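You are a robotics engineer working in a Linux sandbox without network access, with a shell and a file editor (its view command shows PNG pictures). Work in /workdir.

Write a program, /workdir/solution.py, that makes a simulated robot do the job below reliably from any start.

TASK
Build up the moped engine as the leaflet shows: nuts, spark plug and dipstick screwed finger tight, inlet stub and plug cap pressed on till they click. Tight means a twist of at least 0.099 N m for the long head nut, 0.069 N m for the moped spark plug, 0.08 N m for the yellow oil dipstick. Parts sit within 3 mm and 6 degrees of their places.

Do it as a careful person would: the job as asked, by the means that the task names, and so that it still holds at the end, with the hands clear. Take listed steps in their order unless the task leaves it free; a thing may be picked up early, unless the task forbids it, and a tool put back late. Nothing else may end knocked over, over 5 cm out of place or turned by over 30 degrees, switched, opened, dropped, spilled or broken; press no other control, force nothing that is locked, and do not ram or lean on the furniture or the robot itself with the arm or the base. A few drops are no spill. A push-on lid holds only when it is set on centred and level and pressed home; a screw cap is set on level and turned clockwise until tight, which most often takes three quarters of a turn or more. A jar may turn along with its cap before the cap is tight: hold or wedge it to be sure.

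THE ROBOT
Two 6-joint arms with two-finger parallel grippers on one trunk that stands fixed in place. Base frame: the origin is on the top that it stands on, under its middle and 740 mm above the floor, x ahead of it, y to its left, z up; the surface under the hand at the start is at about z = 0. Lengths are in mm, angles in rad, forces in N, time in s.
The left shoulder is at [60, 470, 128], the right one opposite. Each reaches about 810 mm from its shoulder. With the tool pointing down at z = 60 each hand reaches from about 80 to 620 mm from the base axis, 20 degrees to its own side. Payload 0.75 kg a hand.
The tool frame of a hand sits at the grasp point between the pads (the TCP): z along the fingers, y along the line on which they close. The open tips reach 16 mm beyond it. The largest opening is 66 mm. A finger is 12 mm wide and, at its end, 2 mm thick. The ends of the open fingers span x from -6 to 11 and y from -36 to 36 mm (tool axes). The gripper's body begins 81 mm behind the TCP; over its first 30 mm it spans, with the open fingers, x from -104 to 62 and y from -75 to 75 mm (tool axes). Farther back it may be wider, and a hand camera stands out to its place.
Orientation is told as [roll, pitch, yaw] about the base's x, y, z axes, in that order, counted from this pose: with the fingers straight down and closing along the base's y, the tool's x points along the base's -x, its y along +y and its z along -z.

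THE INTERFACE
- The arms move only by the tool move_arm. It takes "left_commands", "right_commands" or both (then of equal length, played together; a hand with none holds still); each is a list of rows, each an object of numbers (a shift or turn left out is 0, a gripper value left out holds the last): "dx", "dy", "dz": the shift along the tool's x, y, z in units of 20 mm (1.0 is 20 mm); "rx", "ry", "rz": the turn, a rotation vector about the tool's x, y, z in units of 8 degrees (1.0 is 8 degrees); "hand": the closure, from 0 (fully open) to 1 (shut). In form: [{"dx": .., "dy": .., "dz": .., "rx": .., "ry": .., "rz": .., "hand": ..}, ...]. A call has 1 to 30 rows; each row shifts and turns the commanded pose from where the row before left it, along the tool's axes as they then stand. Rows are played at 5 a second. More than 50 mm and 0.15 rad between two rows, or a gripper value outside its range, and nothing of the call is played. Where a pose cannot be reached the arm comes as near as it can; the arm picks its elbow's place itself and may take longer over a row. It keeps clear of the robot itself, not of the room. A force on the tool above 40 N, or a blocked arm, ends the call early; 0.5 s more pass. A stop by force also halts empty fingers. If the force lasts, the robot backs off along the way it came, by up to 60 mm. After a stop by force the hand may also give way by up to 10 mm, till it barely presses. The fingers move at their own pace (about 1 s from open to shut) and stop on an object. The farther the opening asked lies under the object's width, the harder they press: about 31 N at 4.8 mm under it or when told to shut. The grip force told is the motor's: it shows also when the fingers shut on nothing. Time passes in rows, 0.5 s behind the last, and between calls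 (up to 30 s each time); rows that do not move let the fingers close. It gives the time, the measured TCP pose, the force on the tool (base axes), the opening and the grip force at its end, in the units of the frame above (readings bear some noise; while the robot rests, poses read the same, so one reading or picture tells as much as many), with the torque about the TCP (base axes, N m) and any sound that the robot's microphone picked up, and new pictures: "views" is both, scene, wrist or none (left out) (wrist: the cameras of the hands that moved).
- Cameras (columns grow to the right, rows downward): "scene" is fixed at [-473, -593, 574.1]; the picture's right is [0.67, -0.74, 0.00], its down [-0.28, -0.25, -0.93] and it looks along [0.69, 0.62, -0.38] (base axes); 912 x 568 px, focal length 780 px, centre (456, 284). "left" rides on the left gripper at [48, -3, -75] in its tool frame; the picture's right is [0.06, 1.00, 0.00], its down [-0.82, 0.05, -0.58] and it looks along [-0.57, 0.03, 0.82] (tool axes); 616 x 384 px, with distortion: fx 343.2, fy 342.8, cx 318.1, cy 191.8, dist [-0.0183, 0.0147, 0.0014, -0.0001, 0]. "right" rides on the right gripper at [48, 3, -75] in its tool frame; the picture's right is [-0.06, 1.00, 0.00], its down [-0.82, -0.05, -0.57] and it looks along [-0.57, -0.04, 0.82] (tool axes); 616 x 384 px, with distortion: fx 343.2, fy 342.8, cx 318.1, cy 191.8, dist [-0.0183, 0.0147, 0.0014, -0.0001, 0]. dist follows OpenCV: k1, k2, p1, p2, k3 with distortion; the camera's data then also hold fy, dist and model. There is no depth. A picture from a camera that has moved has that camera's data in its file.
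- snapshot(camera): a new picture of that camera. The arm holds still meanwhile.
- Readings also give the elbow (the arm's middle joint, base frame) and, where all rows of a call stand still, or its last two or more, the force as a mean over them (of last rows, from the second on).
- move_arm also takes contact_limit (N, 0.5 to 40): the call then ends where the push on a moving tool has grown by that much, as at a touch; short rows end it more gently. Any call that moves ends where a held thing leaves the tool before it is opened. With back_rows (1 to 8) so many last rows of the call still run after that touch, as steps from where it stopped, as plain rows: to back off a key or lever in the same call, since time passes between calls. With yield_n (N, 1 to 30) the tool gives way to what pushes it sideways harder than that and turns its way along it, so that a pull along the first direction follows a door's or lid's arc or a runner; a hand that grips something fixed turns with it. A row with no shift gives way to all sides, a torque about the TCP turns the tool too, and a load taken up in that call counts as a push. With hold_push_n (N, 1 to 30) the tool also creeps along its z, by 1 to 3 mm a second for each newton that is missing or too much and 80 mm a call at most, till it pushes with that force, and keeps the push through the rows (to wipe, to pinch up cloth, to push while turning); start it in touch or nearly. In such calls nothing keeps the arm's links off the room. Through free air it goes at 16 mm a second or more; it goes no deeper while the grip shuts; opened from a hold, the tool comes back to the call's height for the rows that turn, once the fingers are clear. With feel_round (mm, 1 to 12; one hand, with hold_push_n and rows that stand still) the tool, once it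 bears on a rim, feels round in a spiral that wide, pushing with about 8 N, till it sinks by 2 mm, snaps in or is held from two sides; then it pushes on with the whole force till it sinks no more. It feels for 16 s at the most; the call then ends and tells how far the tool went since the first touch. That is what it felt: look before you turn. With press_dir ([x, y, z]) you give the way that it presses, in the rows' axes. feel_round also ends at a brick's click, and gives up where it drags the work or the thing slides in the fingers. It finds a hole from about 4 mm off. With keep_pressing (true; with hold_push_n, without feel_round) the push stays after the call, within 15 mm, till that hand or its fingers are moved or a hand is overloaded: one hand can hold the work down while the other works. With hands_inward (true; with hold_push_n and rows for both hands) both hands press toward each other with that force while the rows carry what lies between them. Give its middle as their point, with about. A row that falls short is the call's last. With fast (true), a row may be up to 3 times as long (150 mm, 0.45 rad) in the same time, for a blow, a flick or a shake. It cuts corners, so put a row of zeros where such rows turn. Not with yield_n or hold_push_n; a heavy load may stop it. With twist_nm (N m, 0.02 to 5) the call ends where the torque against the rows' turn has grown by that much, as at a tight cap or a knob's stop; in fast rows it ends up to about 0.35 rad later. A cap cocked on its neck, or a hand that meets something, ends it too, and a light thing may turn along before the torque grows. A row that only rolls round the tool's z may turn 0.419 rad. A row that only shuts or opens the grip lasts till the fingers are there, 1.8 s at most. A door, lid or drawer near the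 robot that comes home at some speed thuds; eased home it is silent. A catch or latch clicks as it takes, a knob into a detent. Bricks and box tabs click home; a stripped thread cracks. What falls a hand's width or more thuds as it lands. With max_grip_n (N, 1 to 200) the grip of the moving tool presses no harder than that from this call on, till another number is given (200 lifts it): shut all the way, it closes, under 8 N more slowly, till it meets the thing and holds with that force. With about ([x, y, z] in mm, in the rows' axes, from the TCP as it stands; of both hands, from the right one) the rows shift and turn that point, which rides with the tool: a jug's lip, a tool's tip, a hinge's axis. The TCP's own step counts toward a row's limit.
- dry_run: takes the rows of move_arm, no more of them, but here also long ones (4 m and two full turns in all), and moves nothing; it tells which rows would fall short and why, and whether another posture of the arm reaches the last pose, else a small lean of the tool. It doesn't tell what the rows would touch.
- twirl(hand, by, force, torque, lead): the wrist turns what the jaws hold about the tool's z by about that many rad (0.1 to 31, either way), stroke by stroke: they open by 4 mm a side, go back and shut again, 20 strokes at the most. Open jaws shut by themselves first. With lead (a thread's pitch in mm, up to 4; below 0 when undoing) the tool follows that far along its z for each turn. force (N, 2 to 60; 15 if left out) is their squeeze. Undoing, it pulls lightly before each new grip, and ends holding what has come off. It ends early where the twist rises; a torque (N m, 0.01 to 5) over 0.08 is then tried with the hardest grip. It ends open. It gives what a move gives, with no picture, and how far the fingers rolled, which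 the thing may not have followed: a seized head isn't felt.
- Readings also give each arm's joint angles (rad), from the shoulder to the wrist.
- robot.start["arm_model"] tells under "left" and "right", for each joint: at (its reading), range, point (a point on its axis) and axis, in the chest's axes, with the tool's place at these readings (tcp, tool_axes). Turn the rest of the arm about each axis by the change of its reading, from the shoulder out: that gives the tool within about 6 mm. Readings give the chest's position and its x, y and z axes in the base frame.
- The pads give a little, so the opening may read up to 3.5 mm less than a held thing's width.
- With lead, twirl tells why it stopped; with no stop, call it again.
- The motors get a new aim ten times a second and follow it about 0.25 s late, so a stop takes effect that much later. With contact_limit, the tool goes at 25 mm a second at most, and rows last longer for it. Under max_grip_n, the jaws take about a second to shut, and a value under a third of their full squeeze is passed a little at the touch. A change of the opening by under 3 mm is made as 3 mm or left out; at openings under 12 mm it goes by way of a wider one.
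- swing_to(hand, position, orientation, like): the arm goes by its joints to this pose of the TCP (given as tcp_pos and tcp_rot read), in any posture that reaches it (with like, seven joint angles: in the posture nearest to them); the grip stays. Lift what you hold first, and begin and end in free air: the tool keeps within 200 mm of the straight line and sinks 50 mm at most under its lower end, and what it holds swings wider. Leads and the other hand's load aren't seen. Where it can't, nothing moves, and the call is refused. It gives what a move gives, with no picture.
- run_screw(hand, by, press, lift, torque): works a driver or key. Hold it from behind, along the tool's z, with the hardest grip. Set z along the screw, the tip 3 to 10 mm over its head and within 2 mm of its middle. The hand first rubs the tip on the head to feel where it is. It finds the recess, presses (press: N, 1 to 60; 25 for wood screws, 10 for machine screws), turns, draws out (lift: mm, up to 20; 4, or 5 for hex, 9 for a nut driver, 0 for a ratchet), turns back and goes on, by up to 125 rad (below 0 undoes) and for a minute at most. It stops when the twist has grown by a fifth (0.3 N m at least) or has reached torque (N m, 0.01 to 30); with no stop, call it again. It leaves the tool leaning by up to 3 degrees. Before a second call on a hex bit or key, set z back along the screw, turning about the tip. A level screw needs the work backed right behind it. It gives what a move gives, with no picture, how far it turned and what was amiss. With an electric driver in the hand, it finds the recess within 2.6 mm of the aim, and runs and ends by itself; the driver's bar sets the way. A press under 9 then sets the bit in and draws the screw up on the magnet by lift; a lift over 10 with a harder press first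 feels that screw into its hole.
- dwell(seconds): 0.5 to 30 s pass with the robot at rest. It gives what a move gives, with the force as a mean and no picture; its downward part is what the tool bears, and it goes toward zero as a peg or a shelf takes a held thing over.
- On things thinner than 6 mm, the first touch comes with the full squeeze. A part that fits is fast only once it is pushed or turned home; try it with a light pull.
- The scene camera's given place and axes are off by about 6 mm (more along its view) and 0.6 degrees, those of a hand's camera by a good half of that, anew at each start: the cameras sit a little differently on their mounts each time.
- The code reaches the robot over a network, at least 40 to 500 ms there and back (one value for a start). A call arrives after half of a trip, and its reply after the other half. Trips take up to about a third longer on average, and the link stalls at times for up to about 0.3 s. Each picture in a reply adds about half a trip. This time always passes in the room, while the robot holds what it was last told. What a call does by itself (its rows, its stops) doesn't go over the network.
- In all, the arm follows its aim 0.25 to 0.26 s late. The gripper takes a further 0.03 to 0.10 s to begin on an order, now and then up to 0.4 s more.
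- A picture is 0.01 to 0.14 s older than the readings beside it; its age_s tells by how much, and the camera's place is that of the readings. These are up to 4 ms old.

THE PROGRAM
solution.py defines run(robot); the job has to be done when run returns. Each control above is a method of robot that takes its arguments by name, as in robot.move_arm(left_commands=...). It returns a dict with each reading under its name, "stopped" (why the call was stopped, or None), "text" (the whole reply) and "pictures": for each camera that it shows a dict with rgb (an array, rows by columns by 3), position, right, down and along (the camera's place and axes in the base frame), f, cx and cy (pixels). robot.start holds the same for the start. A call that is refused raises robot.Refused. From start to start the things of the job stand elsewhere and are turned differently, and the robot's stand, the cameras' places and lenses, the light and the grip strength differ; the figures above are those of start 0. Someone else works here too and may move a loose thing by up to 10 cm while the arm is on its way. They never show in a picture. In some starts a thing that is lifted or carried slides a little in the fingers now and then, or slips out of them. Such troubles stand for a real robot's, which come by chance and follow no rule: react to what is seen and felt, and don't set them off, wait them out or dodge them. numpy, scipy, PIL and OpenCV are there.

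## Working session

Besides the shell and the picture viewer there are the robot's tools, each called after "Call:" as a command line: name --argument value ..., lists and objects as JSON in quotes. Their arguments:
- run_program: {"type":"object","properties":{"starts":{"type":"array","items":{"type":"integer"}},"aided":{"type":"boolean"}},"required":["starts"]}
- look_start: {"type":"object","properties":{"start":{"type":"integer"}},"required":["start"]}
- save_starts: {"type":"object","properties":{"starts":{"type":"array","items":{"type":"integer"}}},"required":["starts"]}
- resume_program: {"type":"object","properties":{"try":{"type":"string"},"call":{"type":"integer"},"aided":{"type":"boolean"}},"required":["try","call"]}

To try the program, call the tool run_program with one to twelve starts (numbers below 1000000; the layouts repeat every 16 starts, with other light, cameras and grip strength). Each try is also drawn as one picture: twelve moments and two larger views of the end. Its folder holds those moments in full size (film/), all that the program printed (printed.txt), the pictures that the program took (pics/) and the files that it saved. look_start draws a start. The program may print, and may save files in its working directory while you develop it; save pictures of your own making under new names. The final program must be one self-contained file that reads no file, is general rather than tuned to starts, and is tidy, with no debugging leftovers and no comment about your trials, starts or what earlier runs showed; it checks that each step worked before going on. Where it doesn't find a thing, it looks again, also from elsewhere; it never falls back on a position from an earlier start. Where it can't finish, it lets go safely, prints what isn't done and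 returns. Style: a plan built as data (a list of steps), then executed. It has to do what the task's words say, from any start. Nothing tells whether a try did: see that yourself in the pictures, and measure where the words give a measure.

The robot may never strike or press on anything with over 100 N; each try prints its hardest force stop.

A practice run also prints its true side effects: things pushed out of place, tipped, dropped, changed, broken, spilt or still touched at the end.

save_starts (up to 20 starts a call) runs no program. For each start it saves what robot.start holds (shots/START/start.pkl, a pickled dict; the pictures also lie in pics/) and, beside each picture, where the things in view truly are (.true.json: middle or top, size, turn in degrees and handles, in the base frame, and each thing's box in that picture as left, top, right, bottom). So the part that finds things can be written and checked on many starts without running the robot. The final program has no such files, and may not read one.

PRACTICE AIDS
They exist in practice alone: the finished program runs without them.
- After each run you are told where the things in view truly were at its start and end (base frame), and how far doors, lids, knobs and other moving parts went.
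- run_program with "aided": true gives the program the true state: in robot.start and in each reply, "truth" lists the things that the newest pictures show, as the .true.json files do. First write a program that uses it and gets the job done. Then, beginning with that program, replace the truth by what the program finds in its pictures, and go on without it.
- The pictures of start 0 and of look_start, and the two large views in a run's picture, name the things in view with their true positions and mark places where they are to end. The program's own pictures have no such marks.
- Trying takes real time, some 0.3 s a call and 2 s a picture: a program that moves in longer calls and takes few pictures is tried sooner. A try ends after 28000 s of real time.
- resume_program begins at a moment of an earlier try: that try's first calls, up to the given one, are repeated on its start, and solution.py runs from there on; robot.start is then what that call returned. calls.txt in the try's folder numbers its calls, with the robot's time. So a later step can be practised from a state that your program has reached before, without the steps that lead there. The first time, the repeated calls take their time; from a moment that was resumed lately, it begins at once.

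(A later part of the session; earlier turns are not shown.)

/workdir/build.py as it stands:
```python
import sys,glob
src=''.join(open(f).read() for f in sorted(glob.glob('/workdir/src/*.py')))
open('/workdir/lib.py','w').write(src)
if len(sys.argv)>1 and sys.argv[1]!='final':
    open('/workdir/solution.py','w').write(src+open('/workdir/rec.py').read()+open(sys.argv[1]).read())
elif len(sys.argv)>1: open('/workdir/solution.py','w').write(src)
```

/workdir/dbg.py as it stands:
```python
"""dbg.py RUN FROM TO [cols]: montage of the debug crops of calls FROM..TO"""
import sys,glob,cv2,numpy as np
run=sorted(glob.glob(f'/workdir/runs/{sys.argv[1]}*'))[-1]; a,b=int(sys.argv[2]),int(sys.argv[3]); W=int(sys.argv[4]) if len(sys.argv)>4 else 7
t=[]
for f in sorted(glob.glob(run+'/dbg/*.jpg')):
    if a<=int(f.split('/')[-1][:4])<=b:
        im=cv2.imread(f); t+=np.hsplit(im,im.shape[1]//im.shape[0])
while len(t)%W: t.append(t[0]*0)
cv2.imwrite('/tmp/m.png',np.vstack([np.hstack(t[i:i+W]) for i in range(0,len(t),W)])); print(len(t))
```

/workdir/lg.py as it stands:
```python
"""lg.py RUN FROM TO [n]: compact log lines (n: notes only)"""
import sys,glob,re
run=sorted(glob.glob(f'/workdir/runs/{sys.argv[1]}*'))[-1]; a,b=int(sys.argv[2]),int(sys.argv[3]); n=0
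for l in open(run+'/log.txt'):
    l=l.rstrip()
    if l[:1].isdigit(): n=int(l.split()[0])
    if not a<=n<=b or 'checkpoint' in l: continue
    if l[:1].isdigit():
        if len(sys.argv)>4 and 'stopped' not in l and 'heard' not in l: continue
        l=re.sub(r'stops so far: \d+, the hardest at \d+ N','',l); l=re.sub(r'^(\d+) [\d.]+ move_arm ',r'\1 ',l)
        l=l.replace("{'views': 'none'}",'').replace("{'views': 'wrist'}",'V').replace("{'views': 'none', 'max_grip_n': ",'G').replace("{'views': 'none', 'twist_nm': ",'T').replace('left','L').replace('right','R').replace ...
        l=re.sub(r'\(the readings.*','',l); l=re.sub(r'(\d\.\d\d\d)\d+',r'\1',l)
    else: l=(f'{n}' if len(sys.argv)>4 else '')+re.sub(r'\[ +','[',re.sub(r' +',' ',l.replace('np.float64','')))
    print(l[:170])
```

Call:
run_program --starts '[0,1,2,3,4,5,6,7]'

```text
start 0: the program ran to its end; ended at 1847 s after 723 calls; force stops 0; side effects: none; picture: runs/032_start0/film.png
truly, at the start (base frame, mm): green base gasket middle [313.0, 459.0, 25.0], turned -90.0 degrees; cylinder barrel middle [176.0, 232.0, 35.0], turned 179.0 degrees; copper head gasket middle [423.0, 459.0, 25.0], turned -90.0 degrees; cylinder head middle [344.0, 324.0, 18.0], turned -95.0 degrees; thick head washer middle [210.0, -96.0, 22.0], turned -91.0 degrees; thick head washer middle [210.0, -136.0, 22.0], turned -91.0 degrees; thick head washer middle [209.0, -176.0, 22.0], turned -91.0 degrees; thick head washer middle [208.0, -216.0, 22.0], turned -91.0 degrees; reed valve block middle [401.0, 47.0, 23.0], turned -178.0 degrees; long head nut middle [306.0, -243.0, 19.0], turned 69.0 degrees; long head nut middle [353.0, -60.0, 7.0], turned 41.0 degrees; long head nut middle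 [251.0, -60.0, 12.0], turned 89.0 degrees; long head nut middle [98.0, -100.0, 7.0], turned 29.0 degrees; black inlet stub middle [269.0, -316.0, 21.0], turned 55.0 degrees; yellow oil dipstick middle [473.0, -250.0, 14.0], turned -34.0 degrees; moped spark plug middle [365.0, -186.0, 64.0], turned -91.0 degrees
truly, at the end (base frame, mm): green base gasket middle [143.0, 42.0, 1.0], turned 76.0 degrees; cylinder barrel middle [176.0, 232.0, 35.0], turned 179.0 degrees; copper head gasket middle [423.0, 459.0, 25.0], turned -90.0 degrees; cylinder head middle [344.0, 324.0, 18.0], turned -95.0 degrees; thick head washer middle [210.0, -96.0, 22.0], turned -91.0 degrees; thick head washer middle [210.0, -136.0, 22.0], turned -91.0 degrees; thick head washer middle [209.0, -176.0, 22.0], turned -91.0 degrees; thick head washer middle [208.0, -216.0, 22.0], turned -91.0 degrees; reed valve block middle [295.0, 71.0, 89.0], turned -90.0 degrees; long head nut middle [306.0, -243.0, 19.0], turned 69.0 degrees; long head nut middle [353.0, -60.0, 7.0], turned 41.0 degrees; long head nut middle [251.0, -60.0, 12.0], turned 89.0 degrees; long head nut middle [98.0, -100.0, 7.0], turned 29.0 degrees; black inlet stub middle [295.0, 71.0, 112.0], turned 28.0 degrees; yellow oil dipstick middle [295.0, 9.0, 100.0], turned -75.0 degrees; moped spark plug middle [365.0, -186.0, 64.0], turned -91.0 degrees
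block@56 stub@116 dipstick@211 [276] Trouble: the green base gasket does not get into the right hand.
[350] Trouble: the green base gasket does not get into the right hand.
[428] Trouble: the green base gasket does not get into the right hand.
[501] Trouble: the green base gasket does not get into the right hand.
[575] Trouble: the green base gasket slipped out of the fingers.
[659] Trouble: the green base gasket does not get into the right hand.
[722] Trouble: the green base gasket slipped out of the fingers.
GAVE UP the green base gasket could not be mounted

start 1: the program ran to its end; ended at 914 s after 286 calls; force stops 0; side effects: none; picture: runs/032_start1/film.png
truly, at the start (base frame, mm): green base gasket middle [349.0, 432.0, 25.0], turned -84.0 degrees; cylinder barrel middle [150.0, 224.0, 35.0], turned 47.0 degrees; copper head gasket middle [458.0, 443.0, 25.0], turned -84.0 degrees; cylinder head middle [324.0, 265.0, 18.0], turned -65.0 degrees; thick head washer middle [225.0, -152.0, 22.0], turned -90.0 degrees; thick head washer middle [225.0, -192.0, 22.0], turned -90.0 degrees; thick head washer middle [225.0, -232.0, 22.0], turned -90.0 degrees; thick head washer middle [225.0, -272.0, 22.0], turned -90.0 degrees; reed valve block middle [134.0, -90.0, 23.0], turned 28.0 degrees; long head nut middle [146.0, 121.0, 7.0], turned 104.0 degrees; long head nut middle [125.0, 57.0, 7.0], turned 137.0 degrees; long head nut middle [315.0, -317.0, 19.0], turned 85.0 degrees; long head nut middle [154.0, -13.0, 7.0], turned -129.0 degrees; black inlet stub middle [172.0, -244.0, 16.0], turned -81.0 degrees; yellow oil dipstick middle [406.0, -79.0, 24.0], turned -9.0 degrees; moped spark plug middle [381.0, -240.0, 64.0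], turned -90.0 degrees
truly, at the end (base frame, mm): green base gasket middle [349.0, 432.0, 25.0], turned -84.0 degrees; cylinder barrel middle [150.0, 224.0, 35.0], turned 47.0 degrees; copper head gasket middle [458.0, 443.0, 25.0], turned -84.0 degrees; cylinder head middle [324.0, 265.0, 18.0], turned -65.0 degrees; thick head washer middle [225.0, -152.0, 22.0], turned -90.0 degrees; thick head washer middle [225.0, -192.0, 22.0], turned -90.0 degrees; thick head washer middle [225.0, -232.0, 22.0], turned -90.0 degrees; thick head washer middle [225.0, -272.0, 22.0], turned -90.0 degrees; reed valve block middle [295.0, 21.0, 89.0], turned 90.0 degrees; long head nut middle [146.0, 121.0, 7.0], turned 104.0 degrees; long head nut middle [125.0, 57.0, 7.0], turned 137.0 degrees; long head nut middle [315.0, -317.0, 19.0], turned 85.0 degrees; long head nut middle [154.0, -13.0, 7.0], turned -129.0 degrees; black inlet stub middle [295.0, 21.0, 112.0], turned 106.0 degrees; yellow oil dipstick middle [406.0, -79.0, 24.0], turned -9.0 degrees; moped spark plug middle [381.0, -240.0, 64.0], turned -90.0 degrees
block@55 [100] Trouble: the inlet stub does not sit on its seat.
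[131] Trouble: the inlet stub is not to be found.
[162] Trouble: the inlet stub is not to be found.
[193] Trouble: the inlet stub is not to be found.
[224] Trouble: the inlet stub is not to be found.
[255] Trouble: the inlet stub is not to be found.
[286] Trouble: the inlet stub is not to be found.
GAVE UP the inlet stub could not be mounted

start 2: the program ran to its end; ended at 1793 s after 703 calls; force stops 0; side effects: none; picture: runs/032_start2/film.png
truly, at the start (base frame, mm): green base gasket middle [275.0, 446.0, 25.0], turned -100.0 degrees; cylinder barrel middle [181.0, 291.0, 35.0], turned 173.0 degrees; copper head gasket middle [383.0, 427.0, 25.0], turned -100.0 degrees; cylinder head middle [330.0, 282.0, 18.0], turned -107.0 degrees; thick head washer middle [224.0, -176.0, 22.0], turned -89.0 degrees; thick head washer middle [224.0, -216.0, 22.0], turned -89.0 degrees; thick head washer middle [225.0, -256.0, 22.0], turned -89.0 degrees; thick head washer middle [226.0, -296.0, 22.0], turned -89.0 degrees; reed valve block middle [177.0, -167.0, 23.0], turned -6.0 degrees; long head nut middle [125.0, 147.0, 7.0], turned -165.0 degrees; long head nut middle [242.0, -330.0, 19.0], turned -9.0 degrees; long head nut middle [188.0, -350.0, 7.0], turned -155.0 degrees; long head nut middle [199.0, -102.0, 7.0], turned 118.0 degrees; black inlet stub middle [277.0, -157.0, 28.0], turned -177.0 degrees; yellow oil dipstick middle [341.0, -281.0, 26.0], turned 59.0 degrees; moped spark plug middle [381.0, -262.0, 64.0], turned -89.0 degrees
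truly, at the end (base frame, mm): green base gasket middle [140.0, -17.0, 1.0], turned 168.0 degrees; cylinder barrel middle [181.0, 291.0, 35.0], turned 173.0 degrees; copper head gasket middle [383.0, 427.0, 25.0], turned -100.0 degrees; cylinder head middle [330.0, 282.0, 18.0], turned -107.0 degrees; thick head washer middle [224.0, -176.0, 22.0], turned -89.0 degrees; reed valve block middle [295.0, 21.0, 89.0], turned -90.0 degrees; long head nut middle [125.0, 147.0, 7.0], turned -165.0 degrees; long head nut middle [242.0, -330.0, 19.0], turned -11.0 degrees; long head nut middle [188.0, -350.0, 7.0], turned -155.0 degrees; long head nut middle [199.0, -102.0, 7.0], turned 118.0 degrees; black inlet stub middle [295.0, 21.0, 112.0], turned 42.0 degrees; yellow oil dipstick middle [295.0, -41.0, 100.0], turned -101.0 degrees; moped spark plug middle [381.0, -262.0, 64.0], turned -89.0 degrees; red plug cap middle [374.0, -139.0, 10.0], turned 87.0 degrees; jet needle middle [375.0, -433.0, 44.0], turned -90.0 degrees; brass float middle [302.0, -445.0, 38.0], turned -90.0 degrees
[33] Trouble: the reed block is not where it was.
block@82 stub@130 dipstick@243 [267] Trouble: the green base gasket slipped out of the fingers.
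[376] Trouble: the green base gasket does not get into the right hand.
[386] Trouble: the green base gasket slipped out of the fingers.
[480] Trouble: the green base gasket does not get into the right hand.
[551] Trouble: the green base gasket does not get into the right hand.
[631] Trouble: the green base gasket does not get into the right hand.
[703] Trouble: the green base gasket does not get into the right hand.
GAVE UP the green base gasket could not be mounted

start 3: the program ran to its end; ended at 996 s after 406 calls; force stops 0; side effects: none; picture: runs/032_start3/film.png
truly, at the start (base frame, mm): green base gasket middle [368.0, 383.0, 25.0], turned -112.0 degrees; cylinder barrel middle [128.0, 231.0, 35.0], turned -1.0 degrees; copper head gasket middle [470.0, 342.0, 25.0], turned -112.0 degrees; cylinder head middle [141.0, 85.0, 18.0], turned -77.0 degrees; thick head washer middle [225.0, -152.0, 22.0], turned -90.0 degrees; thick head washer middle [225.0, -192.0, 22.0], turned -90.0 degrees; thick head washer middle [225.0, -232.0, 22.0], turned -90.0 degrees; thick head washer middle [225.0, -272.0, 22.0], turned -90.0 degrees; reed valve block middle [397.0, 33.0, 23.0], turned -173.0 degrees; long head nut middle [319.0, -340.0, 19.0], turned -138.0 degrees; long head nut middle [158.0, -368.0, 7.0], turned 88.0 degrees; long head nut middle [219.0, -103.0, 7.0], turned -87.0 degrees; long head nut middle [126.0, -171.0, 7.0], turned -72.0 degrees; black inlet stub middle [336.0, -94.0, 16.0], turned 102.0 degrees; yellow oil dipstick middle [166.0, -122.0, 14.0], turned 125.0 degrees; moped spark plug middle [381.0, -240.0, 64.0], turned -90.0 degrees
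truly, at the end (base frame, mm): green base gasket middle [80.0, -94.0, 1.0], turned -89.0 degrees; cylinder barrel middle [128.0, 231.0, 35.0], turned -1.0 degrees; copper head gasket middle [470.0, 342.0, 25.0], turned -112.0 degrees; cylinder head middle [141.0, 85.0, 18.0], turned -77.0 degrees; thick head washer middle [225.0, -152.0, 22.0], turned -90.0 degrees; thick head washer middle [225.0, -192.0, 22.0], turned -90.0 degrees; thick head washer middle [225.0, -232.0, 22.0], turned -90.0 degrees; thick head washer middle [225.0, -272.0, 22.0], turned -90.0 degrees; reed valve block middle [295.0, 21.0, 89.0], turned -90.0 degrees; long head nut middle [319.0, -340.0, 19.0], turned -138.0 degrees; long head nut middle [219.0, -103.0, 7.0], turned -87.0 degrees; long head nut middle [126.0, -171.0, 7.0], turned -72.0 degrees; black inlet stub middle [295.0, 21.0, 112.0], turned 86.0 degrees; yellow oil dipstick middle [295.0, -41.0, 100.0], turned 51.0 degrees; moped spark plug middle [381.0, -240.0, 64.0], turned -90.0 degrees; red plug cap middle [150.0, -70.0, 10.0], turned -76.0 degrees
block@59 stub@90 dipstick@186 [214] Trouble: the green base gasket slipped out of the fingers.
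[287] Trouble: the green base gasket slipped out of the fingers.
[337] Trouble: the fingers missed the green base gasket.
[360] Trouble: the fingers missed the green base gasket.
[384] Trouble: the fingers missed the green base gasket.
[395] Trouble: the fingers missed the green base gasket.
[406] Trouble: the fingers missed the green base gasket.
GAVE UP the green base gasket could not be mounted

start 4: the program ran to its end; ended at 1421 s after 597 calls; force stops 0; side effects: none; picture: runs/032_start4/film.png
truly, at the start (base frame, mm): green base gasket middle [347.0, 415.0, 25.0], turned -86.0 degrees; cylinder barrel middle [126.0, 203.0, 35.0], turned 67.0 degrees; copper head gasket middle [456.0, 423.0, 25.0], turned -86.0 degrees; cylinder head middle [315.0, 279.0, 18.0], turned 15.0 degrees; thick head washer middle [225.0, -192.0, 22.0], turned -90.0 degrees; thick head washer middle [225.0, -232.0, 22.0], turned -90.0 degrees; thick head washer middle [225.0, -272.0, 22.0], turned -90.0 degrees; reed valve block middle [336.0, -260.0, 35.0], turned -2.0 degrees; long head nut middle [407.0, 10.0, 7.0], turned -137.0 degrees; long head nut middle [78.0, -170.0, 7.0], turned 64.0 degrees; long head nut middle [488.0, -300.0, 7.0], turned -16.0 degrees; long head nut middle [491.0, -205.0, 7.0], turned -39.0 degrees; yellow oil dipstick middle [309.0, -100.0, 14.0], turned 36.0 degrees; moped spark plug middle [381.0, -240.0, 64.0], turned -90.0 degrees; red plug cap middle [508.0, -245.0, 10.0], turned 36.0 degrees; engine parts board middle [305.0, -240.0, 21.0], turned -90.0 degrees
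truly, at the end (base frame, mm): green base gasket middle [140.0, -36.0, 1.0], turned 179.0 degrees; cylinder barrel middle [126.0, 203.0, 35.0], turned 67.0 degrees; copper head gasket middle [456.0, 423.0, 25.0], turned -86.0 degrees; cylinder head middle [315.0, 279.0, 18.0], turned 15.0 degrees; thick head washer middle [225.0, -152.0, 22.0], turned -90.0 degrees; thick head washer middle [225.0, -232.0, 22.0], turned -90.0 degrees; thick head washer middle [225.0, -272.0, 22.0], turned -90.0 degrees; reed valve block middle [295.0, 21.0, 89.0], turned 90.0 degrees; long head nut middle [407.0, 10.0, 7.0], turned -137.0 degrees; long head nut middle [78.0, -170.0, 7.0], turned 64.0 degrees; long head nut middle [488.0, -300.0, 7.0], turned -16.0 degrees; long head nut middle [491.0, -205.0, 7.0], turned -39.0 degrees; black inlet stub middle [295.0, 21.0, 112.0], turned -94.0 degrees; yellow oil dipstick middle [295.0, -41.0, 100.0], turned 75.0 degrees; moped spark plug middle [381.0, -240.0, 64.0], turned -90.0 degrees; red plug cap middle [508.0, -245.0, 10.0], turned 36.0 degrees
block@56 stub@86 dipstick@190 [216] Trouble: the green base gasket slipped out of the fingers.
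[252] Trouble: the green base gasket slipped out of the fingers.
[327] Trouble: the green base gasket does not get into the right hand.
[395] Trouble: the green base gasket does not get into the right hand.
[464] Trouble: the green base gasket does not get into the right hand.
[534] Trouble: the green base gasket does not get into the right hand.
[597] Trouble: the green base gasket does not get into the right hand.
GAVE UP the green base gasket could not be mounted

start 5: the program ran to its end; ended at 1836 s after 732 calls; force stops 0; side effects: none; picture: runs/032_start5/film.png
truly, at the start (base frame, mm): green base gasket middle [396.0, 409.0, 25.0], turned -56.0 degrees; cylinder barrel middle [146.0, 96.0, 35.0], turned 138.0 degrees; copper head gasket middle [487.0, 471.0, 25.0], turned -56.0 degrees; cylinder head middle [212.0, 332.0, 18.0], turned 9.0 degrees; thick head washer middle [229.0, -109.0, 22.0], turned -89.0 degrees; thick head washer middle [230.0, -149.0, 22.0], turned -89.0 degrees; thick head washer middle [230.0, -189.0, 22.0], turned -89.0 degrees; thick head washer middle [231.0, -229.0, 22.0], turned -89.0 degrees; reed valve block middle [330.0, -278.0, 35.0], turned 109.0 degrees; long head nut middle [399.0, 38.0, 7.0], turned 17.0 degrees; long head nut middle [348.0, -169.0, 19.0], turned -8.0 degrees; long head nut middle [371.0, -44.0, 7.0], turned -126.0 degrees; long head nut middle [217.0, -289.0, 19.0], turned 178.0 degrees; black inlet stub middle [210.0, -23.0, 20.0], turned -85.0 degrees; yellow oil dipstick middle [472.0, -270.0, 15.0], turned 138.0 degrees; moped spark plug middle [386.0, -194.0, 64.0], turned -89.0 degrees
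truly, at the end (base frame, mm): green base gasket middle [141.0, -36.0, 1.0], turned -90.0 degrees; cylinder barrel middle [146.0, 96.0, 35.0], turned 138.0 degrees; copper head gasket middle [487.0, 471.0, 25.0], turned -56.0 degrees; cylinder head middle [212.0, 332.0, 18.0], turned 9.0 degrees; thick head washer middle [230.0, -149.0, 22.0], turned -89.0 degrees; thick head washer middle [230.0, -189.0, 22.0], turned -89.0 degrees; reed valve block middle [295.0, 71.0, 89.0], turned -90.0 degrees; long head nut middle [348.0, -169.0, 19.0], turned -10.0 degrees; black inlet stub middle [295.0, 71.0, 112.0], turned -30.0 degrees; yellow oil dipstick middle [295.0, 9.0, 100.0], turned 132.0 degrees; moped spark plug middle [386.0, -194.0, 64.0], turned -89.0 degrees; red plug cap middle [172.0, -133.0, 10.0], turned -56.0 degrees; engine parts board middle [310.0, -196.0, 21.0], turned -89.0 degrees; gasket rest middle [441.0, 440.0, 12.0], turned -56.0 degrees; brass float middle [302.0, -395.0, 38.0], turned -90.0 degrees; engine leaflet middle [539.0, 101.0, 133.0], turned -89.0 degrees
block@68 stub@108 dipstick@195 [265] Trouble: the green base gasket slipped out of the fingers.
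[353] Trouble: the green base gasket does not get into the right hand.
[431] Trouble: the green base gasket does not get into the right hand.
[505] Trouble: the green base gasket does not get into the right hand.
[576] Trouble: the green base gasket does not get into the right hand.
[644] Trouble: the green base gasket does not get into the right hand.
[732] Trouble: the green base gasket does not get into the right hand.
GAVE UP the green base gasket could not be mounted

start 6: the program ran to its end; ended at 1278 s after 447 calls; force stops 0; side effects: none; picture: runs/032_start6/film.png
truly, at the start (base frame, mm): green base gasket middle [262.0, 397.0, 25.0], turned -86.0 degrees; cylinder barrel middle [69.0, 216.0, 35.0], turned -73.0 degrees; copper head gasket middle [371.0, 404.0, 25.0], turned -86.0 degrees; cylinder head middle [321.0, 259.0, 18.0], turned -104.0 degrees; thick head washer middle [222.0, -161.0, 22.0], turned -90.0 degrees; thick head washer middle [222.0, -201.0, 22.0], turned -90.0 degrees; thick head washer middle [222.0, -241.0, 22.0], turned -90.0 degrees; thick head washer middle [222.0, -281.0, 22.0], turned -90.0 degrees; reed valve block middle [136.0, -132.0, 23.0], turned -122.0 degrees; long head nut middle [265.0, -110.0, 7.0], turned -141.0 degrees; long head nut middle [316.0, -93.0, 7.0], turned -50.0 degrees; long head nut middle [480.0, -177.0, 7.0], turned -157.0 degrees; long head nut middle [465.0, -229.0, 7.0], turned -92.0 degrees; black inlet stub middle [358.0, -94.0, 16.0], turned -101.0 degrees; yellow oil dipstick middle [334.0, -348.0, 26.0], turned -91.0 degrees; moped spark plug middle [378.0, -249.0, 64.0], turned -90.0 degrees
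truly, at the end (base frame, mm): green base gasket middle [152.0, -38.0, 1.0], turned -160.0 degrees; cylinder barrel middle [69.0, 216.0, 35.0], turned -73.0 degrees; copper head gasket middle [371.0, 404.0, 25.0], turned -86.0 degrees; cylinder head middle [321.0, 259.0, 18.0], turned -104.0 degrees; thick head washer middle [222.0, -161.0, 22.0], turned -90.0 degrees; reed valve block middle [295.0, 21.0, 89.0], turned -89.0 degrees; long head nut middle [265.0, -110.0, 7.0], turned -141.0 degrees; long head nut middle [316.0, -93.0, 7.0], turned -50.0 degrees; black inlet stub middle [295.0, 21.0, 112.0], turned -121.0 degrees; yellow oil dipstick middle [295.0, -41.0, 100.0], turned 73.0 degrees; moped spark plug middle [378.0, -249.0, 64.0], turned -90.0 degrees; red plug cap middle [264.0, -323.0, 21.0], turned 171.0 degrees; jet needle middle [375.0, -433.0, 44.0], turned -90.0 degrees; brass float middle [302.0, -445.0, 38.0], turned -90.0 degrees; engine parts board middle [302.0, -249.0, 21.0], turned -90.0 degrees; float chamber lid middle [237.0, -492.0, 32.0], turned -90.0 degrees
block@57 stub@90 dipstick@203 [274] Trouble: the green base gasket does not get into the right hand.
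[305] Trouble: the fingers missed the green base gasket.
[329] Trouble: the fingers missed the green base gasket.
[387] Trouble: the fingers missed the green base gasket.
[408] Trouble: the fingers missed the green base gasket.
[417] Trouble: the fingers missed the green base gasket.
[445] Trouble: the green base gasket slipped out of the fingers.
GAVE UP the green base gasket could not be mounted

start 7: the program ran to its end; ended at 1518 s after 540 calls; force stops 0; side effects: none; picture: runs/032_start7/film.png
truly, at the start (base frame, mm): green base gasket middle [208.0, 564.0, 25.0], turned -105.0 degrees; cylinder barrel middle [347.0, 392.0, 35.0], turned -7.0 degrees; copper head gasket middle [314.0, 536.0, 25.0], turned -105.0 degrees; cylinder head middle [169.0, 280.0, 18.0], turned 74.0 degrees; thick head washer middle [205.0, -61.0, 22.0], turned -89.0 degrees; thick head washer middle [206.0, -101.0, 22.0], turned -89.0 degrees; thick head washer middle [207.0, -141.0, 22.0], turned -89.0 degrees; thick head washer middle [207.0, -181.0, 22.0], turned -89.0 degrees; reed valve block middle [391.0, 144.0, 23.0], turned -51.0 degrees; long head nut middle [129.0, 61.0, 7.0], turned 43.0 degrees; long head nut middle [313.0, -171.0, 19.0], turned 20.0 degrees; long head nut middle [312.0, -132.0, 19.0], turned 114.0 degrees; long head nut middle [25.0, 122.0, 7.0], turned -130.0 degrees; black inlet stub middle [139.0, -247.0, 16.0], turned 110.0 degrees; yellow oil dipstick middle [421.0, -258.0, 14.0], turned 150.0 degrees; moped spark plug middle [363.0, -145.0, 64.0], turned -89.0 degrees
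truly, at the end (base frame, mm): green base gasket middle [121.0, -13.0, 1.0], turned -90.0 degrees; cylinder barrel middle [347.0, 392.0, 35.0], turned -7.0 degrees; copper head gasket middle [314.0, 536.0, 25.0], turned -105.0 degrees; cylinder head middle [169.0, 280.0, 18.0], turned 74.0 degrees; thick head washer middle [205.0, -61.0, 22.0], turned -89.0 degrees; thick head washer middle [206.0, -101.0, 22.0], turned -89.0 degrees; thick head washer middle [207.0, -141.0, 22.0], turned -89.0 degrees; thick head washer middle [207.0, -181.0, 22.0], turned -89.0 degrees; reed valve block middle [295.0, 121.0, 89.0], turned -90.0 degrees; long head nut middle [129.0, 61.0, 7.0], turned 43.0 degrees; long head nut middle [313.0, -171.0, 19.0], turned 20.0 degrees; long head nut middle [312.0, -132.0, 19.0], turned 114.0 degrees; long head nut middle [25.0, 122.0, 7.0], turned -130.0 degrees; black inlet stub middle [295.0, 121.0, 112.0], turned 119.0 degrees; yellow oil dipstick middle [295.0, 59.0, 100.0], turned -61.0 degrees; moped spark plug middle [363.0, -145.0, 64.0], turned -89.0 degrees
block@52 [116] Trouble: the inlet stub is not fast.
stub@131 [143] Trouble: the fingers missed the dipstick.
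[155] Trouble: the fingers missed the dipstick.
[165] Trouble: the fingers missed the dipstick.
[175] Trouble: the fingers missed the dipstick.
dipstick@266 [326] Trouble: the green base gasket slipped out of the fingers.
[396] Trouble: the fingers missed the green base gasket.
[430] Trouble: the green base gasket slipped out of the fingers.
[511] Trouble: the green base gasket does not get into the right hand.
[522] Trouble: the fingers missed the green base gasket.
[531] Trouble: the fingers missed the green base gasket.
[540] Trouble: the fingers missed the green base gasket.
GAVE UP the green base gasket could not be mounted
```

```bash
cd /workdir && cat an27.py && cat dv.py && cat runs/032_start1/ck/list.txt && cat runs/032_start4/ck/list.txt | head
```

```text
from dv import *
b=undump('runs/029_start3/ck/206.pkl')
E=b.engine.T
names=['blade','blade','knuckle','knuckle','rail','camera','bracket','wrist']
placed=[(ENGINE.shape,E)]
for step in PLAN:
    print(step.kind.name, step.seat[:3,3])
    sp=Space(placed)
    seen=set()
    for g in top_grips(step.kind)[:: 1 if step.turns<=4 else 100]:
        for k in range(step.turns):
            seat=E@step.seat@turn(Z,2*np.pi*k/step.turns)
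            low=shift(z=2)@seat@shift(z=step.drop)@g.T
            yaw=round(yaw_of(inv(E)@low)/DEG)%360
            if yaw in seen: continue
            seen.add(yaw)
            cl=hand_clouds(round(min(g.width+10,66)))
            r=[sp.clearance(low,[c]) for c in cl]
            print(f'  {yaw}:{min(r):.1f}{names[np.argmin(r)][:2]}',end='')
    print()
    placed.append((step.kind.shape,E@step.seat))
"""offline: lib + rec helpers in one namespace"""
exec(open('/workdir/lib.py').read()+open('/workdir/rec.py').read())
29 survey
37 brought reed block
55 mounted reed block
64 brought inlet stub
29 survey
38 brought reed block
56 mounted reed block
65 brought inlet stub
86 mounted inlet stub
121 brought dipstick
190 mounted dipstick
```

```bash
cd /workdir && for s in 0 1 2 3 4 5 6 7; do echo "== $s"; python3 lg.py 032_start$s 0 270 n | grep -E "witness|sits|TROUBLE|Trouble|entered|stopped" | cut -c1-170 | head -24; done
```

```text
== 0
48 # witness 2 views [221, 225] moved [-1.4 0.1 2.2] [-0.4 -0.3 -0.4] off plan [-2.6 0.3 0.1] [-0.5 -0.5 -1. ] q0.35 n992 2.4s
50 # entered [-0.6 -0.7 -8.1]
56 # sits True [-0.1 1.8 -1.9] False
78 # witness 2 views [223, 223] moved [1.4 -1.4 -0.2] [-0.7 2.9 0.1] off plan [1.2 -1.2 -2.2] [-0.7 2.4 0. ] q0.27 n759 2.0s
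98 # witness 2 views [223, 222] moved [1.5 -0.3 0. ] [-0.2 0.4 -0.1] off plan [3. -0.2 -1.9] [-0.1 -0.1 0.2] q0.15 n971 2.4s
106 # witness 2 views [220, 222] moved [-0.2 -0.5 1.1] [-0.5 -1.1 0.1] off plan [2.8 -0.7 -0.9] [-0.2 -2. 0.4] q0.16 n857 2.2s
106 # entered [-0.7 1.1 -10.8]
116 # sits True [-0.3 0.8 -0.4] False
131 # witness 2 views [165, 171] moved [-1. -1.9 -0.6] [1.4 -0.1 -1. ] off plan [-1.3 -2.1 0.5] [3.5 -0.2 -1.7] q0.23 n833 1.7s
147 # witness 2 views [219, 220] moved [0.7 -1.1 0.3] [-0.2 1.1 -4.6] off plan [1.7 -0.9 -0.3] [-0.1 1.3 -5.3] q0.25 n579 2.0s
152 # witness 2 views [220, 221] moved [-0.5 0.3 0.8] [-0.3 -0.4 -2.8] off plan [1.6 0.1 0.4] [-0.5 1. -4.9] q0.45 n510 1.7s
152 # entered [-0.6 0.6 -8.6]
197 L 8 T0.064} [295.6 9.4 126.4] [-0.9 1.5 0.6] [-0.04 -0.09 -0.19] 10.9 31.0 stopped in row 3 (L hand): the torque grew by the amount asked; the commanded pose is now t
211 # sits True [0.8 0.1 -2.3] False
== 1
44 # witness 2 views [219, 222] moved [0.8 -0.2 0.4] [0.2 2. -0.7] off plan [1. -1.1 -0.2] [0.2 2.6 -0.2] q0.43 n863 2.0s
49 # entered [1.1 -0.6 -8.9]
55 # sits True [-1.2 0.8 -3. ] False
71 # witness 2 views [168, 219] moved [-2.1 -0. -0.3] [-0.6 1.1 -0. ] off plan [-1.8 -0.9 -1.3] [-0.8 0.8 0. ] q0.47 n909 2.0s
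78 # witness 2 views [168, 219] moved [-1.6 -0.9 -0.7] [-0.5 -1.5 -0.1] off plan [-1.9 -1.9 -1.5] [-1.2 -0.2 -0.1] q0.55 n907 2.2s
78 # entered [1. -0.2 -3.8]
100 # sits False [1.7 0.7 10.8] True
100 # Trouble: the inlet stub does not sit on its seat.
131 # bring TROUBLE the inlet stub is not to be found
131 # Trouble: the inlet stub is not to be found.
162 # bring TROUBLE the inlet stub is not to be found
162 # Trouble: the inlet stub is not to be found.
193 # bring TROUBLE the inlet stub is not to be found
193 # Trouble: the inlet stub is not to be found.
224 # bring TROUBLE the inlet stub is not to be found
224 # Trouble: the inlet stub is not to be found.
255 # bring TROUBLE the inlet stub is not to be found
255 # Trouble: the inlet stub is not to be found.
== 2
33 # bring TROUBLE the reed block is not where it was
33 # Trouble: the reed block is not where it was.
56 # witness 2 views [172, 173] moved [-1.2 -0.1 0.5] [-1.4 -0.1 -0.6] off plan [-0.9 0.8 0.3] [-1.4 0.3 -0.6] q0.43 n1474 2.0s
74 # witness 2 views [221, 225] moved [-1.1 0.3 1.1] [-0.7 -0.9 -0. ] off plan [-1.6 0.5 0. ] [-0.7 -1. 0.1] q0.38 n998 2.2s
76 # entered [1.1 -0.5 -9.3]
82 # sits True [0. 1.1 -2.5] False
101 # witness 2 views [220, 222] moved [0.9 -0.4 1.1] [-0.3 -1.1 0.1] off plan [1.3 1.1 0.5] [0. -1.8 0.1] q0.45 n928 2.3s
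110 # witness 2 views [222, 222] moved [-1.4 -0.7 0. ] [-0.6 -7.5 -0. ] off plan [0.2 0.9 0.5] [-0.5 -9.4 0.1] q0.63 n836 2.2s
110 # entered [1. 2.9 -4.2]
130 # sits True [1.2 -0.5 -1.1] False
157 # witness 2 views [165, 169] moved [-1.7 -1. -0.4] [-6.5 0.8 0.7] off plan [-2.8 -1.2 -4. ] [-5.9 0.5 0.5] q0.28 n847 1.6s
175 # witness 2 views [220, 219] moved [-0.2 -1.4 0.2] [0.6 -0.5 5.2] off plan [-1.1 0.2 -1.7] [0.7 -0.3 3.8] q0.30 n533 1.8s
180 # witness 2 views [220, 223] moved [0.3 0. 2.7] [0.1 -0.3 -4.5] off plan [-0.6 1.3 0.9] [0.7 -0.2 -4.8] q0.29 n503 1.7s
180 # entered [1. -0.1 -12.3]
225 R 8 T0.064} [294.1 -45.4 129.5] [1.0 0.0 1.6] [-0.01 -0.16 -0.17] 10.8 31.9 stopped in row 8 (R hand): the torque grew by the amount asked; the commanded pose is now 
243 # sits True [0.6 -0.5 0.2] False
266 L 3 V [136.8 -34.5 27.0] [0.6 1.5 0.3] [-0.01 -0.04 -0.03] 51.1 0.0 stopped in row 3 (L hand): the held thing L the tool; the commanded pose is now the measured one s
267 # bring TROUBLE the green base gasket slipped out of the fingers
267 # Trouble: the green base gasket slipped out of the fingers.
== 3
45 # witness 2 views [220, 219] moved [-1.4 -0.5 -0.7] [-0.5 0.1 -0.7] off plan [-2.3 -0.8 -3. ] [-0.4 0.5 -0.5] q0.38 n834 1.9s
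52 # witness 2 views [223, 223] moved [-0.7 -0.6 2.7] [0.3 -2.1 -0.7] off plan [-2.2 -1. 0.4] [0. -1.3 1. ] q0.35 n791 2.1s
52 # entered [2.3 1.5 -11.6]
59 # sits True [0.9 1.9 -3.2] False
76 # witness 2 views [221, 221] moved [-0.2 -1.2 1. ] [0.3 0. 0. ] off plan [0.5 -1.5 -1.2] [0.3 0.4 0. ] q0.48 n781 2.1s
80 # entered [-0.2 -0.9 -8.9]
90 # sits True [0.3 -0.6 -0.4] False
103 # witness 2 views [169, 218] moved [-1.4 -0.7 1.5] [-2. -3.5 1. ] off plan [-0.4 -1.3 -1.1] [2.2 -3.2 0.1] q0.24 n744 1.4s
119 # witness 2 views [221, 220] moved [0.6 0. 2.2] [0.2 -4.2 -1.9] off plan [1.2 -0.1 1.7] [0.3 -4.3 -3. ] q0.55 n603 1.8s
121 # entered [0.1 1. -7. ]
175 R 8 T0.064} [292.4 -35.9 127.9] [0.6 1.4 1.6] [-0.07 0.0 0.05] 11.3 27.7 stopped in row 3 (R hand): the torque grew by the amount asked; the commanded pose is now the
186 # sits True [0. 1. -1.1] False
213 R 16 V [74.1 -86.1 29.3] [-0.2 0.2 1.3] [-0.05 -0.02 0.0] 54.7 0.2 stopped in row 16 (R hand): the held thing L the tool; the commanded pose is now the measured one s
214 # bring TROUBLE the green base gasket slipped out of the fingers
214 # Trouble: the green base gasket slipped out of the fingers.
== 4
48 # witness 2 views [278, 217] moved [-1. -0.7 0.8] [0.6 -1.6 -0.3] off plan [-1.2 -1.5 0.5] [0.5 -0.7 0.1] q0.42 n905 4.7s
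50 # entered [-0.4 -0.3 -12. ]
56 # sits True [-0.2 0.1 -1.7] False
72 # witness 2 views [218, 220] moved [-0.6 0.4 0.9] [0.6 -0.3 -0.3] off plan [-1.2 -0.4 -0.6] [0.6 -1.4 -0.4] q0.38 n821 1.9s
75 # entered [-0.3 -0.5 -4.5]
86 # sits True [-0.3 -0.7 0.7] False
112 # witness 2 views [166, 170] moved [-2.1 -0.2 0.4] [4.1 -0.4 0.6] off plan [-1.9 -0.9 1. ] [-6.8 -0.2 0.6] q0.27 n822 1.6s
128 # witness 2 views [219, 223] moved [-1.8 -0.5 1.4] [0.5 -2.2 0.5] off plan [-4.8 -1.2 -1.1] [0.6 -2.4 1.5] q0.38 n541 1.7s
130 # entered [0.2 0.7 -7.4]
177 R 8 T0.064} [293.7 -44.4 130.6] [0.0 0.6 1.6] [-0.05 0.01 -0.17] 10.9 32.8 stopped in row 8 (R hand): the torque grew by the amount asked; the commanded pose is now t
190 # sits True [-1.4 0.1 1.2] False
215 L 4 V [135.9 -41.5 45.9] [0.0 -1.1 -0.9] [-0.03 -0.02 0.0] 49.8 0.1 stopped in row 4 (L hand): the held thing L the tool; the commanded pose is now the measured one s
216 # bring TROUBLE the green base gasket slipped out of the fingers
216 # Trouble: the green base gasket slipped out of the fingers.
238 # witness 2 views [215, 276] moved [-4.8 1. 2.5] [0.1 -1.6 -0.3] off plan [-3.3 0.9 5.5] [0.1 -1.6 -0.5] q0.37 n1469 3.3s
251 L 6 V [133.6 -42.2 32.6] [0.6 -1.4 0.0] [0.03 0.0 0.03] 44.6 0.0 stopped in row 6 (L hand): the held thing L the tool; the commanded pose is now the measured one stop
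252 # bring TROUBLE the green base gasket slipped out of the fingers
252 # Trouble: the green base gasket slipped out of the fingers.
== 5
60 # witness 2 views [221, 219] moved [0.5 -1.3 0.9] [0.1 -0.6 -0.5] off plan [0.4 -1.7 0.5] [0.1 -0.2 0. ] q0.47 n1055 2.2s
62 # entered [-0.1 0.1 -7.1]
68 # sits True [-0. -1.1 -1.1] False
84 # witness 2 views [218, 220] moved [-0.4 -0.1 0.1] [0.1 0.6 0. ] off plan [-0.3 -0.5 -2.9] [0.2 1.2 0.2] q0.36 n793 2.0s
87 # entered [0.4 -1. -8. ]
108 # sits True [-0.4 0.4 -0.2] False
122 # witness 2 views [168, 169] moved [-0.2 -1.2 -0.1] [8.7 -2.1 -0.8] off plan [-0.3 -0.9 1.2] [2. -2.1 -0.6] q0.31 n865 1.5s
139 # witness 2 views [218, 219] moved [0.4 -1. -1.6] [0. 0.5 1.5] off plan [0. -1.1 -1. ] [0.2 0.4 14.7] q0.26 n577 2.1s
142 # entered [0.5 1.4 -5.8]
180 L 8 T0.064} [294.7 5.0 127.8] [-0.8 1.3 0.5] [-0.03 -0.02 -0.19] 10.8 30.9 stopped in row 8 (L hand): the torque grew by the amount asked; the commanded pose is now t
195 # sits True [0.2 -0.2 -0.7] False
248 # witness 2 views [225, 285] moved [2.8 0.6 3.1] [0.8 -1.8 -0.1] off plan [5.1 0.8 6.3] [0.8 -0.9 0.7] q0.30 n1011 3.1s
264 R 4  [142.3 -31.0 17.5] [0.9 -0.1 -0.2] [-0.04 -0.03 -0.01] 42.3 0.1 stopped in row 4 (R hand): the held thing L the tool; the commanded pose is now the measured one 
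265 # bring TROUBLE the green base gasket slipped out of the fingers
265 # Trouble: the green base gasket slipped out of the fingers.
== 6
48 # witness 2 views [219, 219] moved [-1.3 0.3 1. ] [0.2 1.9 -0.9] off plan [-0.9 -0.5 0.4] [0.2 2.4 -0.4] q0.34 n1026 2.1s
51 # entered [0.2 -0.9 -8.1]
57 # sits True [-0.5 0.4 -1.7] False
76 # witness 2 views [222, 218] moved [-0.4 0.6 0.8] [-0.7 1.8 -0.2] off plan [-1.4 0.1 -1.6] [-0.9 1.4 -0.2] q0.26 n870 2.5s
79 # entered [-0.4 -1.5 -9.3]
90 # sits True [-0.2 -0.1 -1.7] False
115 # witness 2 views [170, 171] moved [1.5 0.4 -1.5] [1.8 1.7 0.6] off plan [1.7 -0.2 -1.3] [-9.6 1.5 0.6] q0.31 n797 1.7s
135 # witness 2 views [220, 222] moved [-0.6 -0.8 2. ] [0.4 1.3 -2. ] off plan [-1.1 -1.5 -2.2] [0.3 1.5 -0.5] q0.36 n543 1.8s
139 # entered [-0.2 -0.7 -8.8]
186 R 8 T0.064} [295.7 -43.2 128.2] [1.3 1.4 1.8] [-0.04 0.1 -0.16] 10.8 25.3 stopped in row 8 (R hand): the torque grew by the amount asked; the commanded pose is now th
203 # sits True [0.7 -0.4 -1.3] False
== 7
43 # witness 2 views [222, 223] moved [0.3 0.6 0.6] [0.4 1.1 -0.4] off plan [-1.7 0.8 -2.2] [0.4 -0.1 -0.6] q0.44 n1066 2.1s
46 # entered [-0.8 0.6 -8.3]
52 # sits True [0.7 -0. -1.4] False
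68 # witness 2 views [224, 351] moved [1.2 -1.1 -0. ] [-0.4 1.6 -0. ] off plan [0.6 -1. -1.9] [-0.4 1.1 -0.2] q0.28 n663 2.1s
101 # witness 2 views [221, 224] moved [0.3 -0.3 3.9] [0.8 1.2 0. ] off plan [-2.5 0.1 -1.4] [0.7 0.3 -0. ] q0.32 n1059 2.5s
104 # entered [0.1 0.2 -7.9]
116 # sits True [-0.4 0.9 0.1] False
116 # Trouble: the inlet stub is not fast.
131 # sits True [0.2 0.4 0. ] False
143 # bring TROUBLE the fingers missed the dipstick
143 # Trouble: the fingers missed the dipstick.
155 # bring TROUBLE the fingers missed the dipstick
155 # Trouble: the fingers missed the dipstick.
165 # bring TROUBLE the fingers missed the dipstick
165 # Trouble: the fingers missed the dipstick.
175 # bring TROUBLE the fingers missed the dipstick
175 # Trouble: the fingers missed the dipstick.
189 # witness 2 views [171, 168] moved [-1.9 0.4 -4.5] [-4.5 0.1 -0.1] off plan [-0.4 0.2 -3.2] [-4.5 0.4 -0.2] q0.29 n803 1.9s
206 # witness 2 views [221, 221] moved [-0.2 0.2 1.2] [-0.2 0.1 -1.6] off plan [1.8 0.3 1.6] [-0.2 0.4 -3.5] q0.34 n600 1.8s
211 # entered [0.3 0.2 -8.1]
249 L 8 T0.064} [292.2 50.1 124.5] [0.8 -1.4 2.9] [0.26 0.19 0.05] 10.8 32.7 stopped in row 8 (L hand): the torque grew by the amount asked; the commanded pose is now the
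266 # sits True [0.6 0.2 -0.8] False
```

```bash
cd /workdir && python3 build.py >/dev/null; OMP_NUM_THREADS=1 python3 an27.py | head -14; python3 lg.py 032_start1 64 101; python3 dbg.py 032_start1 66 101 2
```

```text
reed block [  0. -83.  66.]
  90:10.7bl  270:2.9br  105:-2.3ca  285:2.6br  120:-1.2ca  300:-1.3ra  135:-3.0ra  315:-1.9ra  150:-3.0ra  330:-2.5ra  165:-1.9ra  345:-3.7ra  180:-2.6ra  0:-2.6ra  195:-3.7ra  15:-0.2ra  210:-0.9ra  30:-2.4ra  225:-2.2ra  45:-3.1ra  240:-1.3ra  60:-0.9ca  255:2.6br  75:-2.3ca
inlet stub [  0. -83.  96.]
  90:10.1bl  105:-2.3ca  120:-0.9ca  135:-1.2ra  150:-3.0ra  165:-1.9ra  180:-0.5ra  195:-3.7ra  210:-0.9ra  225:-2.2ra  240:-0.9kn  255:6.6ra  270:10.1bl  285:6.6ra  300:-0.9kn  315:-1.9ra  330:-2.5ra  345:-3.7ra  0:-1.1ra  15:-0.2ra  30:-2.4ra  45:-0.4ra  60:-0.9ca  75:-2.3ca
dipstick [   0. -144.   75.]
  180:14.7bl  195:14.7bl  210:14.7bl  225:14.7bl  240:12.6br  255:12.6br  270:12.5br  285:12.6br  300:12.6br  315:14.7bl  330:14.7bl  345:14.7bl  0:14.7bl  15:14.7bl  30:14.7bl  45:14.7bl  60:14.7bl  75:14.7bl  90:14.7bl  105:14.7bl  120:14.7bl  135:14.7bl  150:14.7bl  165:14.7bl
green base gasket [  0.   0. 100.]
  90:0.0ra  180:0.0ra  270:0.0ra  0:0.0ra
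barrel [  0.   0. 102.]
  90:8.5kn  270:8.5kn  180:8.5kn  0:8.5kn
copper head gasket [  0.   0. 172.]
  90:2.7bl  180:2.7bl  270:2.7bl  0:2.7bl
cylinder head [  0.   0. 174.]
  180:11.2bl  0:11.2bl
64 R 4 V [184.4 -243.8 65.1] [-0.6 -0.6 -2.4] [0.05 -0.03 0.03] 29.4 5.2
 # held moved [-0.2 0.1 -0.1] [-0.1 -0.2 0.2] off plan [0.2 0.1 -0.5] [-0.1 -0.5 0.2] q0.27
65 R 24 V [275.3 -18.7 164.9] [2.5 5.3 0.5] [-0.03 0.03 0.0] 29.4 5.0
66 R 15 V [263.3 28.7 163.2] [-1.0 -4.7 -1.2] [-0.02 -0.05 0.05] 29.4 5.0
67 R 8 V [262.9 4.1 161.5] [2.3 7.3 1.1] [-0.03 -0.01 -0.05] 29.4 5.1
 # fit line_up moved [1.3 0.2 -0.9] [-0.2 0. -0.7] q0.57 n1420
68 R 8 V [302.0 14.9 156.5] [-1.9 -5.0 -1.3] [0.04 0.0 0.02] 35.3 10.8
 # held moved [0.2 -1. -0.4] [-0.1 0.1 -0.1] off plan [0.4 -0.9 -1. ] [-0.2 -0.4 0.1] q0.45
69 L 19 V [202.9 24.6 150.0] [0.5 -0.2 1.3] [0.05 -0.01 -0.02] 66.1 0.2
70 L 8 V [189.2 108.8 166.8] [0.5 -2.4 0.4] [0.04 -0.01 0.04] 66.1 0.2
 # held moved [-2. -0.3 -0.3] [-0.9 0.9 -0.1] off plan [-1.6 -1.2 -1.3] [-1.1 0.5 -0. ] q0.24
71 L 11  [275.0 389.1 288.4] [-2.5 0.6 -2.3] [0.01 -0.01 0.02] 66.1 0.1
 # witness 2 views [168, 219] moved [-2.1 -0. -0.3] [-0.6 1.1 -0. ] off plan [-1.8 -0.9 -1.3] [-0.8 0.8 0. ] q0.47 n909 2.0s
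72 R 3  [303.2 16.6 150.4] [-3.0 -7.4 -1.6] [0.01 -0.07 0.02] 35.3 10.2
73 R 2  [304.4 18.7 150.0] [-3.5 -6.4 -2.2] [0.03 0.03 -0.01] 35.3 10.6
74 R 2  [304.2 17.7 149.5] [-0.4 -0.9 0.0] [0.01 -0.01 -0.02] 35.3 10.9
75 R 4 V [303.5 17.5 141.0] [2.3 5.9 0.6] [-0.03 0.02 -0.04] 35.3 8.2
 # held moved [1.3 0.1 0.5] [0.4 0.8 0. ] off plan [-0.4 -1.1 -0.8] [-0.6 1.3 0. ] q0.33
76 L 19 V [203.4 27.3 134.9] [0.4 1.2 -0.3] [0.04 -0.07 -0.05] 66.1 0.0
77 L 10 V [188.8 110.0 150.9] [0.4 -3.7 -0.4] [0.03 0.0 0.05] 66.1 0.0
 # held moved [-1.1 -0.8 -0.8] [-0.5 -1.2 -0.1] off plan [-1.5 -1.8 -1.5] [-1.2 0.1 -0.1] q0.22
78 L 13  [271.7 386.8 290.0] [-3.4 0.5 -2.4] [-0.01 -0.05 0.02] 66.1 0.0
 # witness 2 views [168, 219] moved [-1.6 -0.9 -0.7] [-0.5 -1.5 -0.1] off plan [-1.9 -1.9 -1.5] [-1.2 -0.2 -0.1] q0.55 n907 2.2s
 # entered [1. -0.2 -3.8]
79 R 4  [303.1 17.8 132.0] [1.4 5.7 4.4] [-0.06 -0.01 0.02] 35.3 8.5
80 R 2  [303.1 17.8 132.1] [0.5 2.5 3.2] [-0.07 0.03 0.02] 35.3 8.4
81 R 2 G200} [303.6 18.4 132.0] [1.0 2.8 0.0] [0.0 0.03 -0.04] 44.5 0.0
82 R 4  [303.9 19.2 167.6] [0.0 1.0 1.8] [0.0 0.03 0.05] 44.5 0.0
83 R 2 G200} [304.0 19.4 168.0] [0.8 0.8 1.4] [0.05 0.01 0.05] 48.4 0.1
84 R 30  [298.1 12.7 208.7] [-1.5 -3.5 -1.0] [-0.03 0.0 -0.05] 48.4 0.1
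85 R 17  [300.7 25.0 170.3] [-0.5 0.0 0.6] [0.03 0.01 -0.05] 48.4 0.1
86 R 4  [299.9 20.3 139.4] [-1.4 -4.4 -1.4] [0.07 -0.11 -0.02] 48.4 0.1
87 R 2  [300.6 22.7 143.8] [-2.6 -3.3 -2.2] [0.02 -0.03 -0.03] 48.4 0.1
88 R 3  [301.1 22.7 126.4] [2.9 5.2 0.8] [0.06 0.0 0.01] 48.4 0.1
89 R 2 G8} [301.0 20.9 126.7] [-1.8 -3.5 0.2] [0.04 0.0 -0.01] 35.8 5.0
90 R 3  [302.1 21.0 121.6] [1.9 6.8 5.0] [-0.08 0.05 0.0] 35.8 5.3
91 R 2 G200} [301.9 20.6 121.7] [-0.7 2.1 0.6] [0.06 -0.04 -0.04] 35.0 26.8
92 R 5  [301.6 20.5 121.7] [0.1 -0.4 7.7] [-0.02 -0.04 -0.07] 35.0 26.4
93 R 5  [301.4 20.8 121.8] [0.1 -1.8 13.8] [-0.06 -0.05 0.01] 35.0 27.0
94 R 5  [301.6 20.3 121.4] [0.9 -0.6 16.9] [0.06 -0.15 -0.03] 35.0 27.0
95 R 6  [301.6 20.8 118.4] [3.2 0.4 21.3] [0.0 -0.12 -0.02] 35.0 27.3  heard: snap
96 R 2  [301.8 21.1 117.9] [1.1 2.4 7.3] [0.05 -0.09 0.02] 35.0 27.4
97 R 2 G200} [301.9 21.1 117.4] [0.5 0.9 1.7] [-0.05 0.03 0.03] 44.0 0.1
98 R 4  [303.0 24.0 141.8] [1.4 2.8 0.4] [-0.03 0.06 0.02] 44.0 0.0
99 R 6 V [302.6 -2.6 167.0] [0.6 0.6 -1.1] [-0.07 0.0 0.03] 44.0 0.1
100 R 20 V [287.5 17.4 192.7] [-2.0 -4.5 -2.0] [0.01 0.02 0.05] 44.0 0.1
 # sits False [1.7 0.7 10.8] True
 # Trouble: the inlet stub does not sit on its seat.
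 # pick inlet stub [296. 28. 123.] None 0.0s
101 R 15  [269.3 -413.0 295.9] [-0.6 0.6 -1.9] [0.0 -0.06 -0.03] 44.0 0.0
14
```

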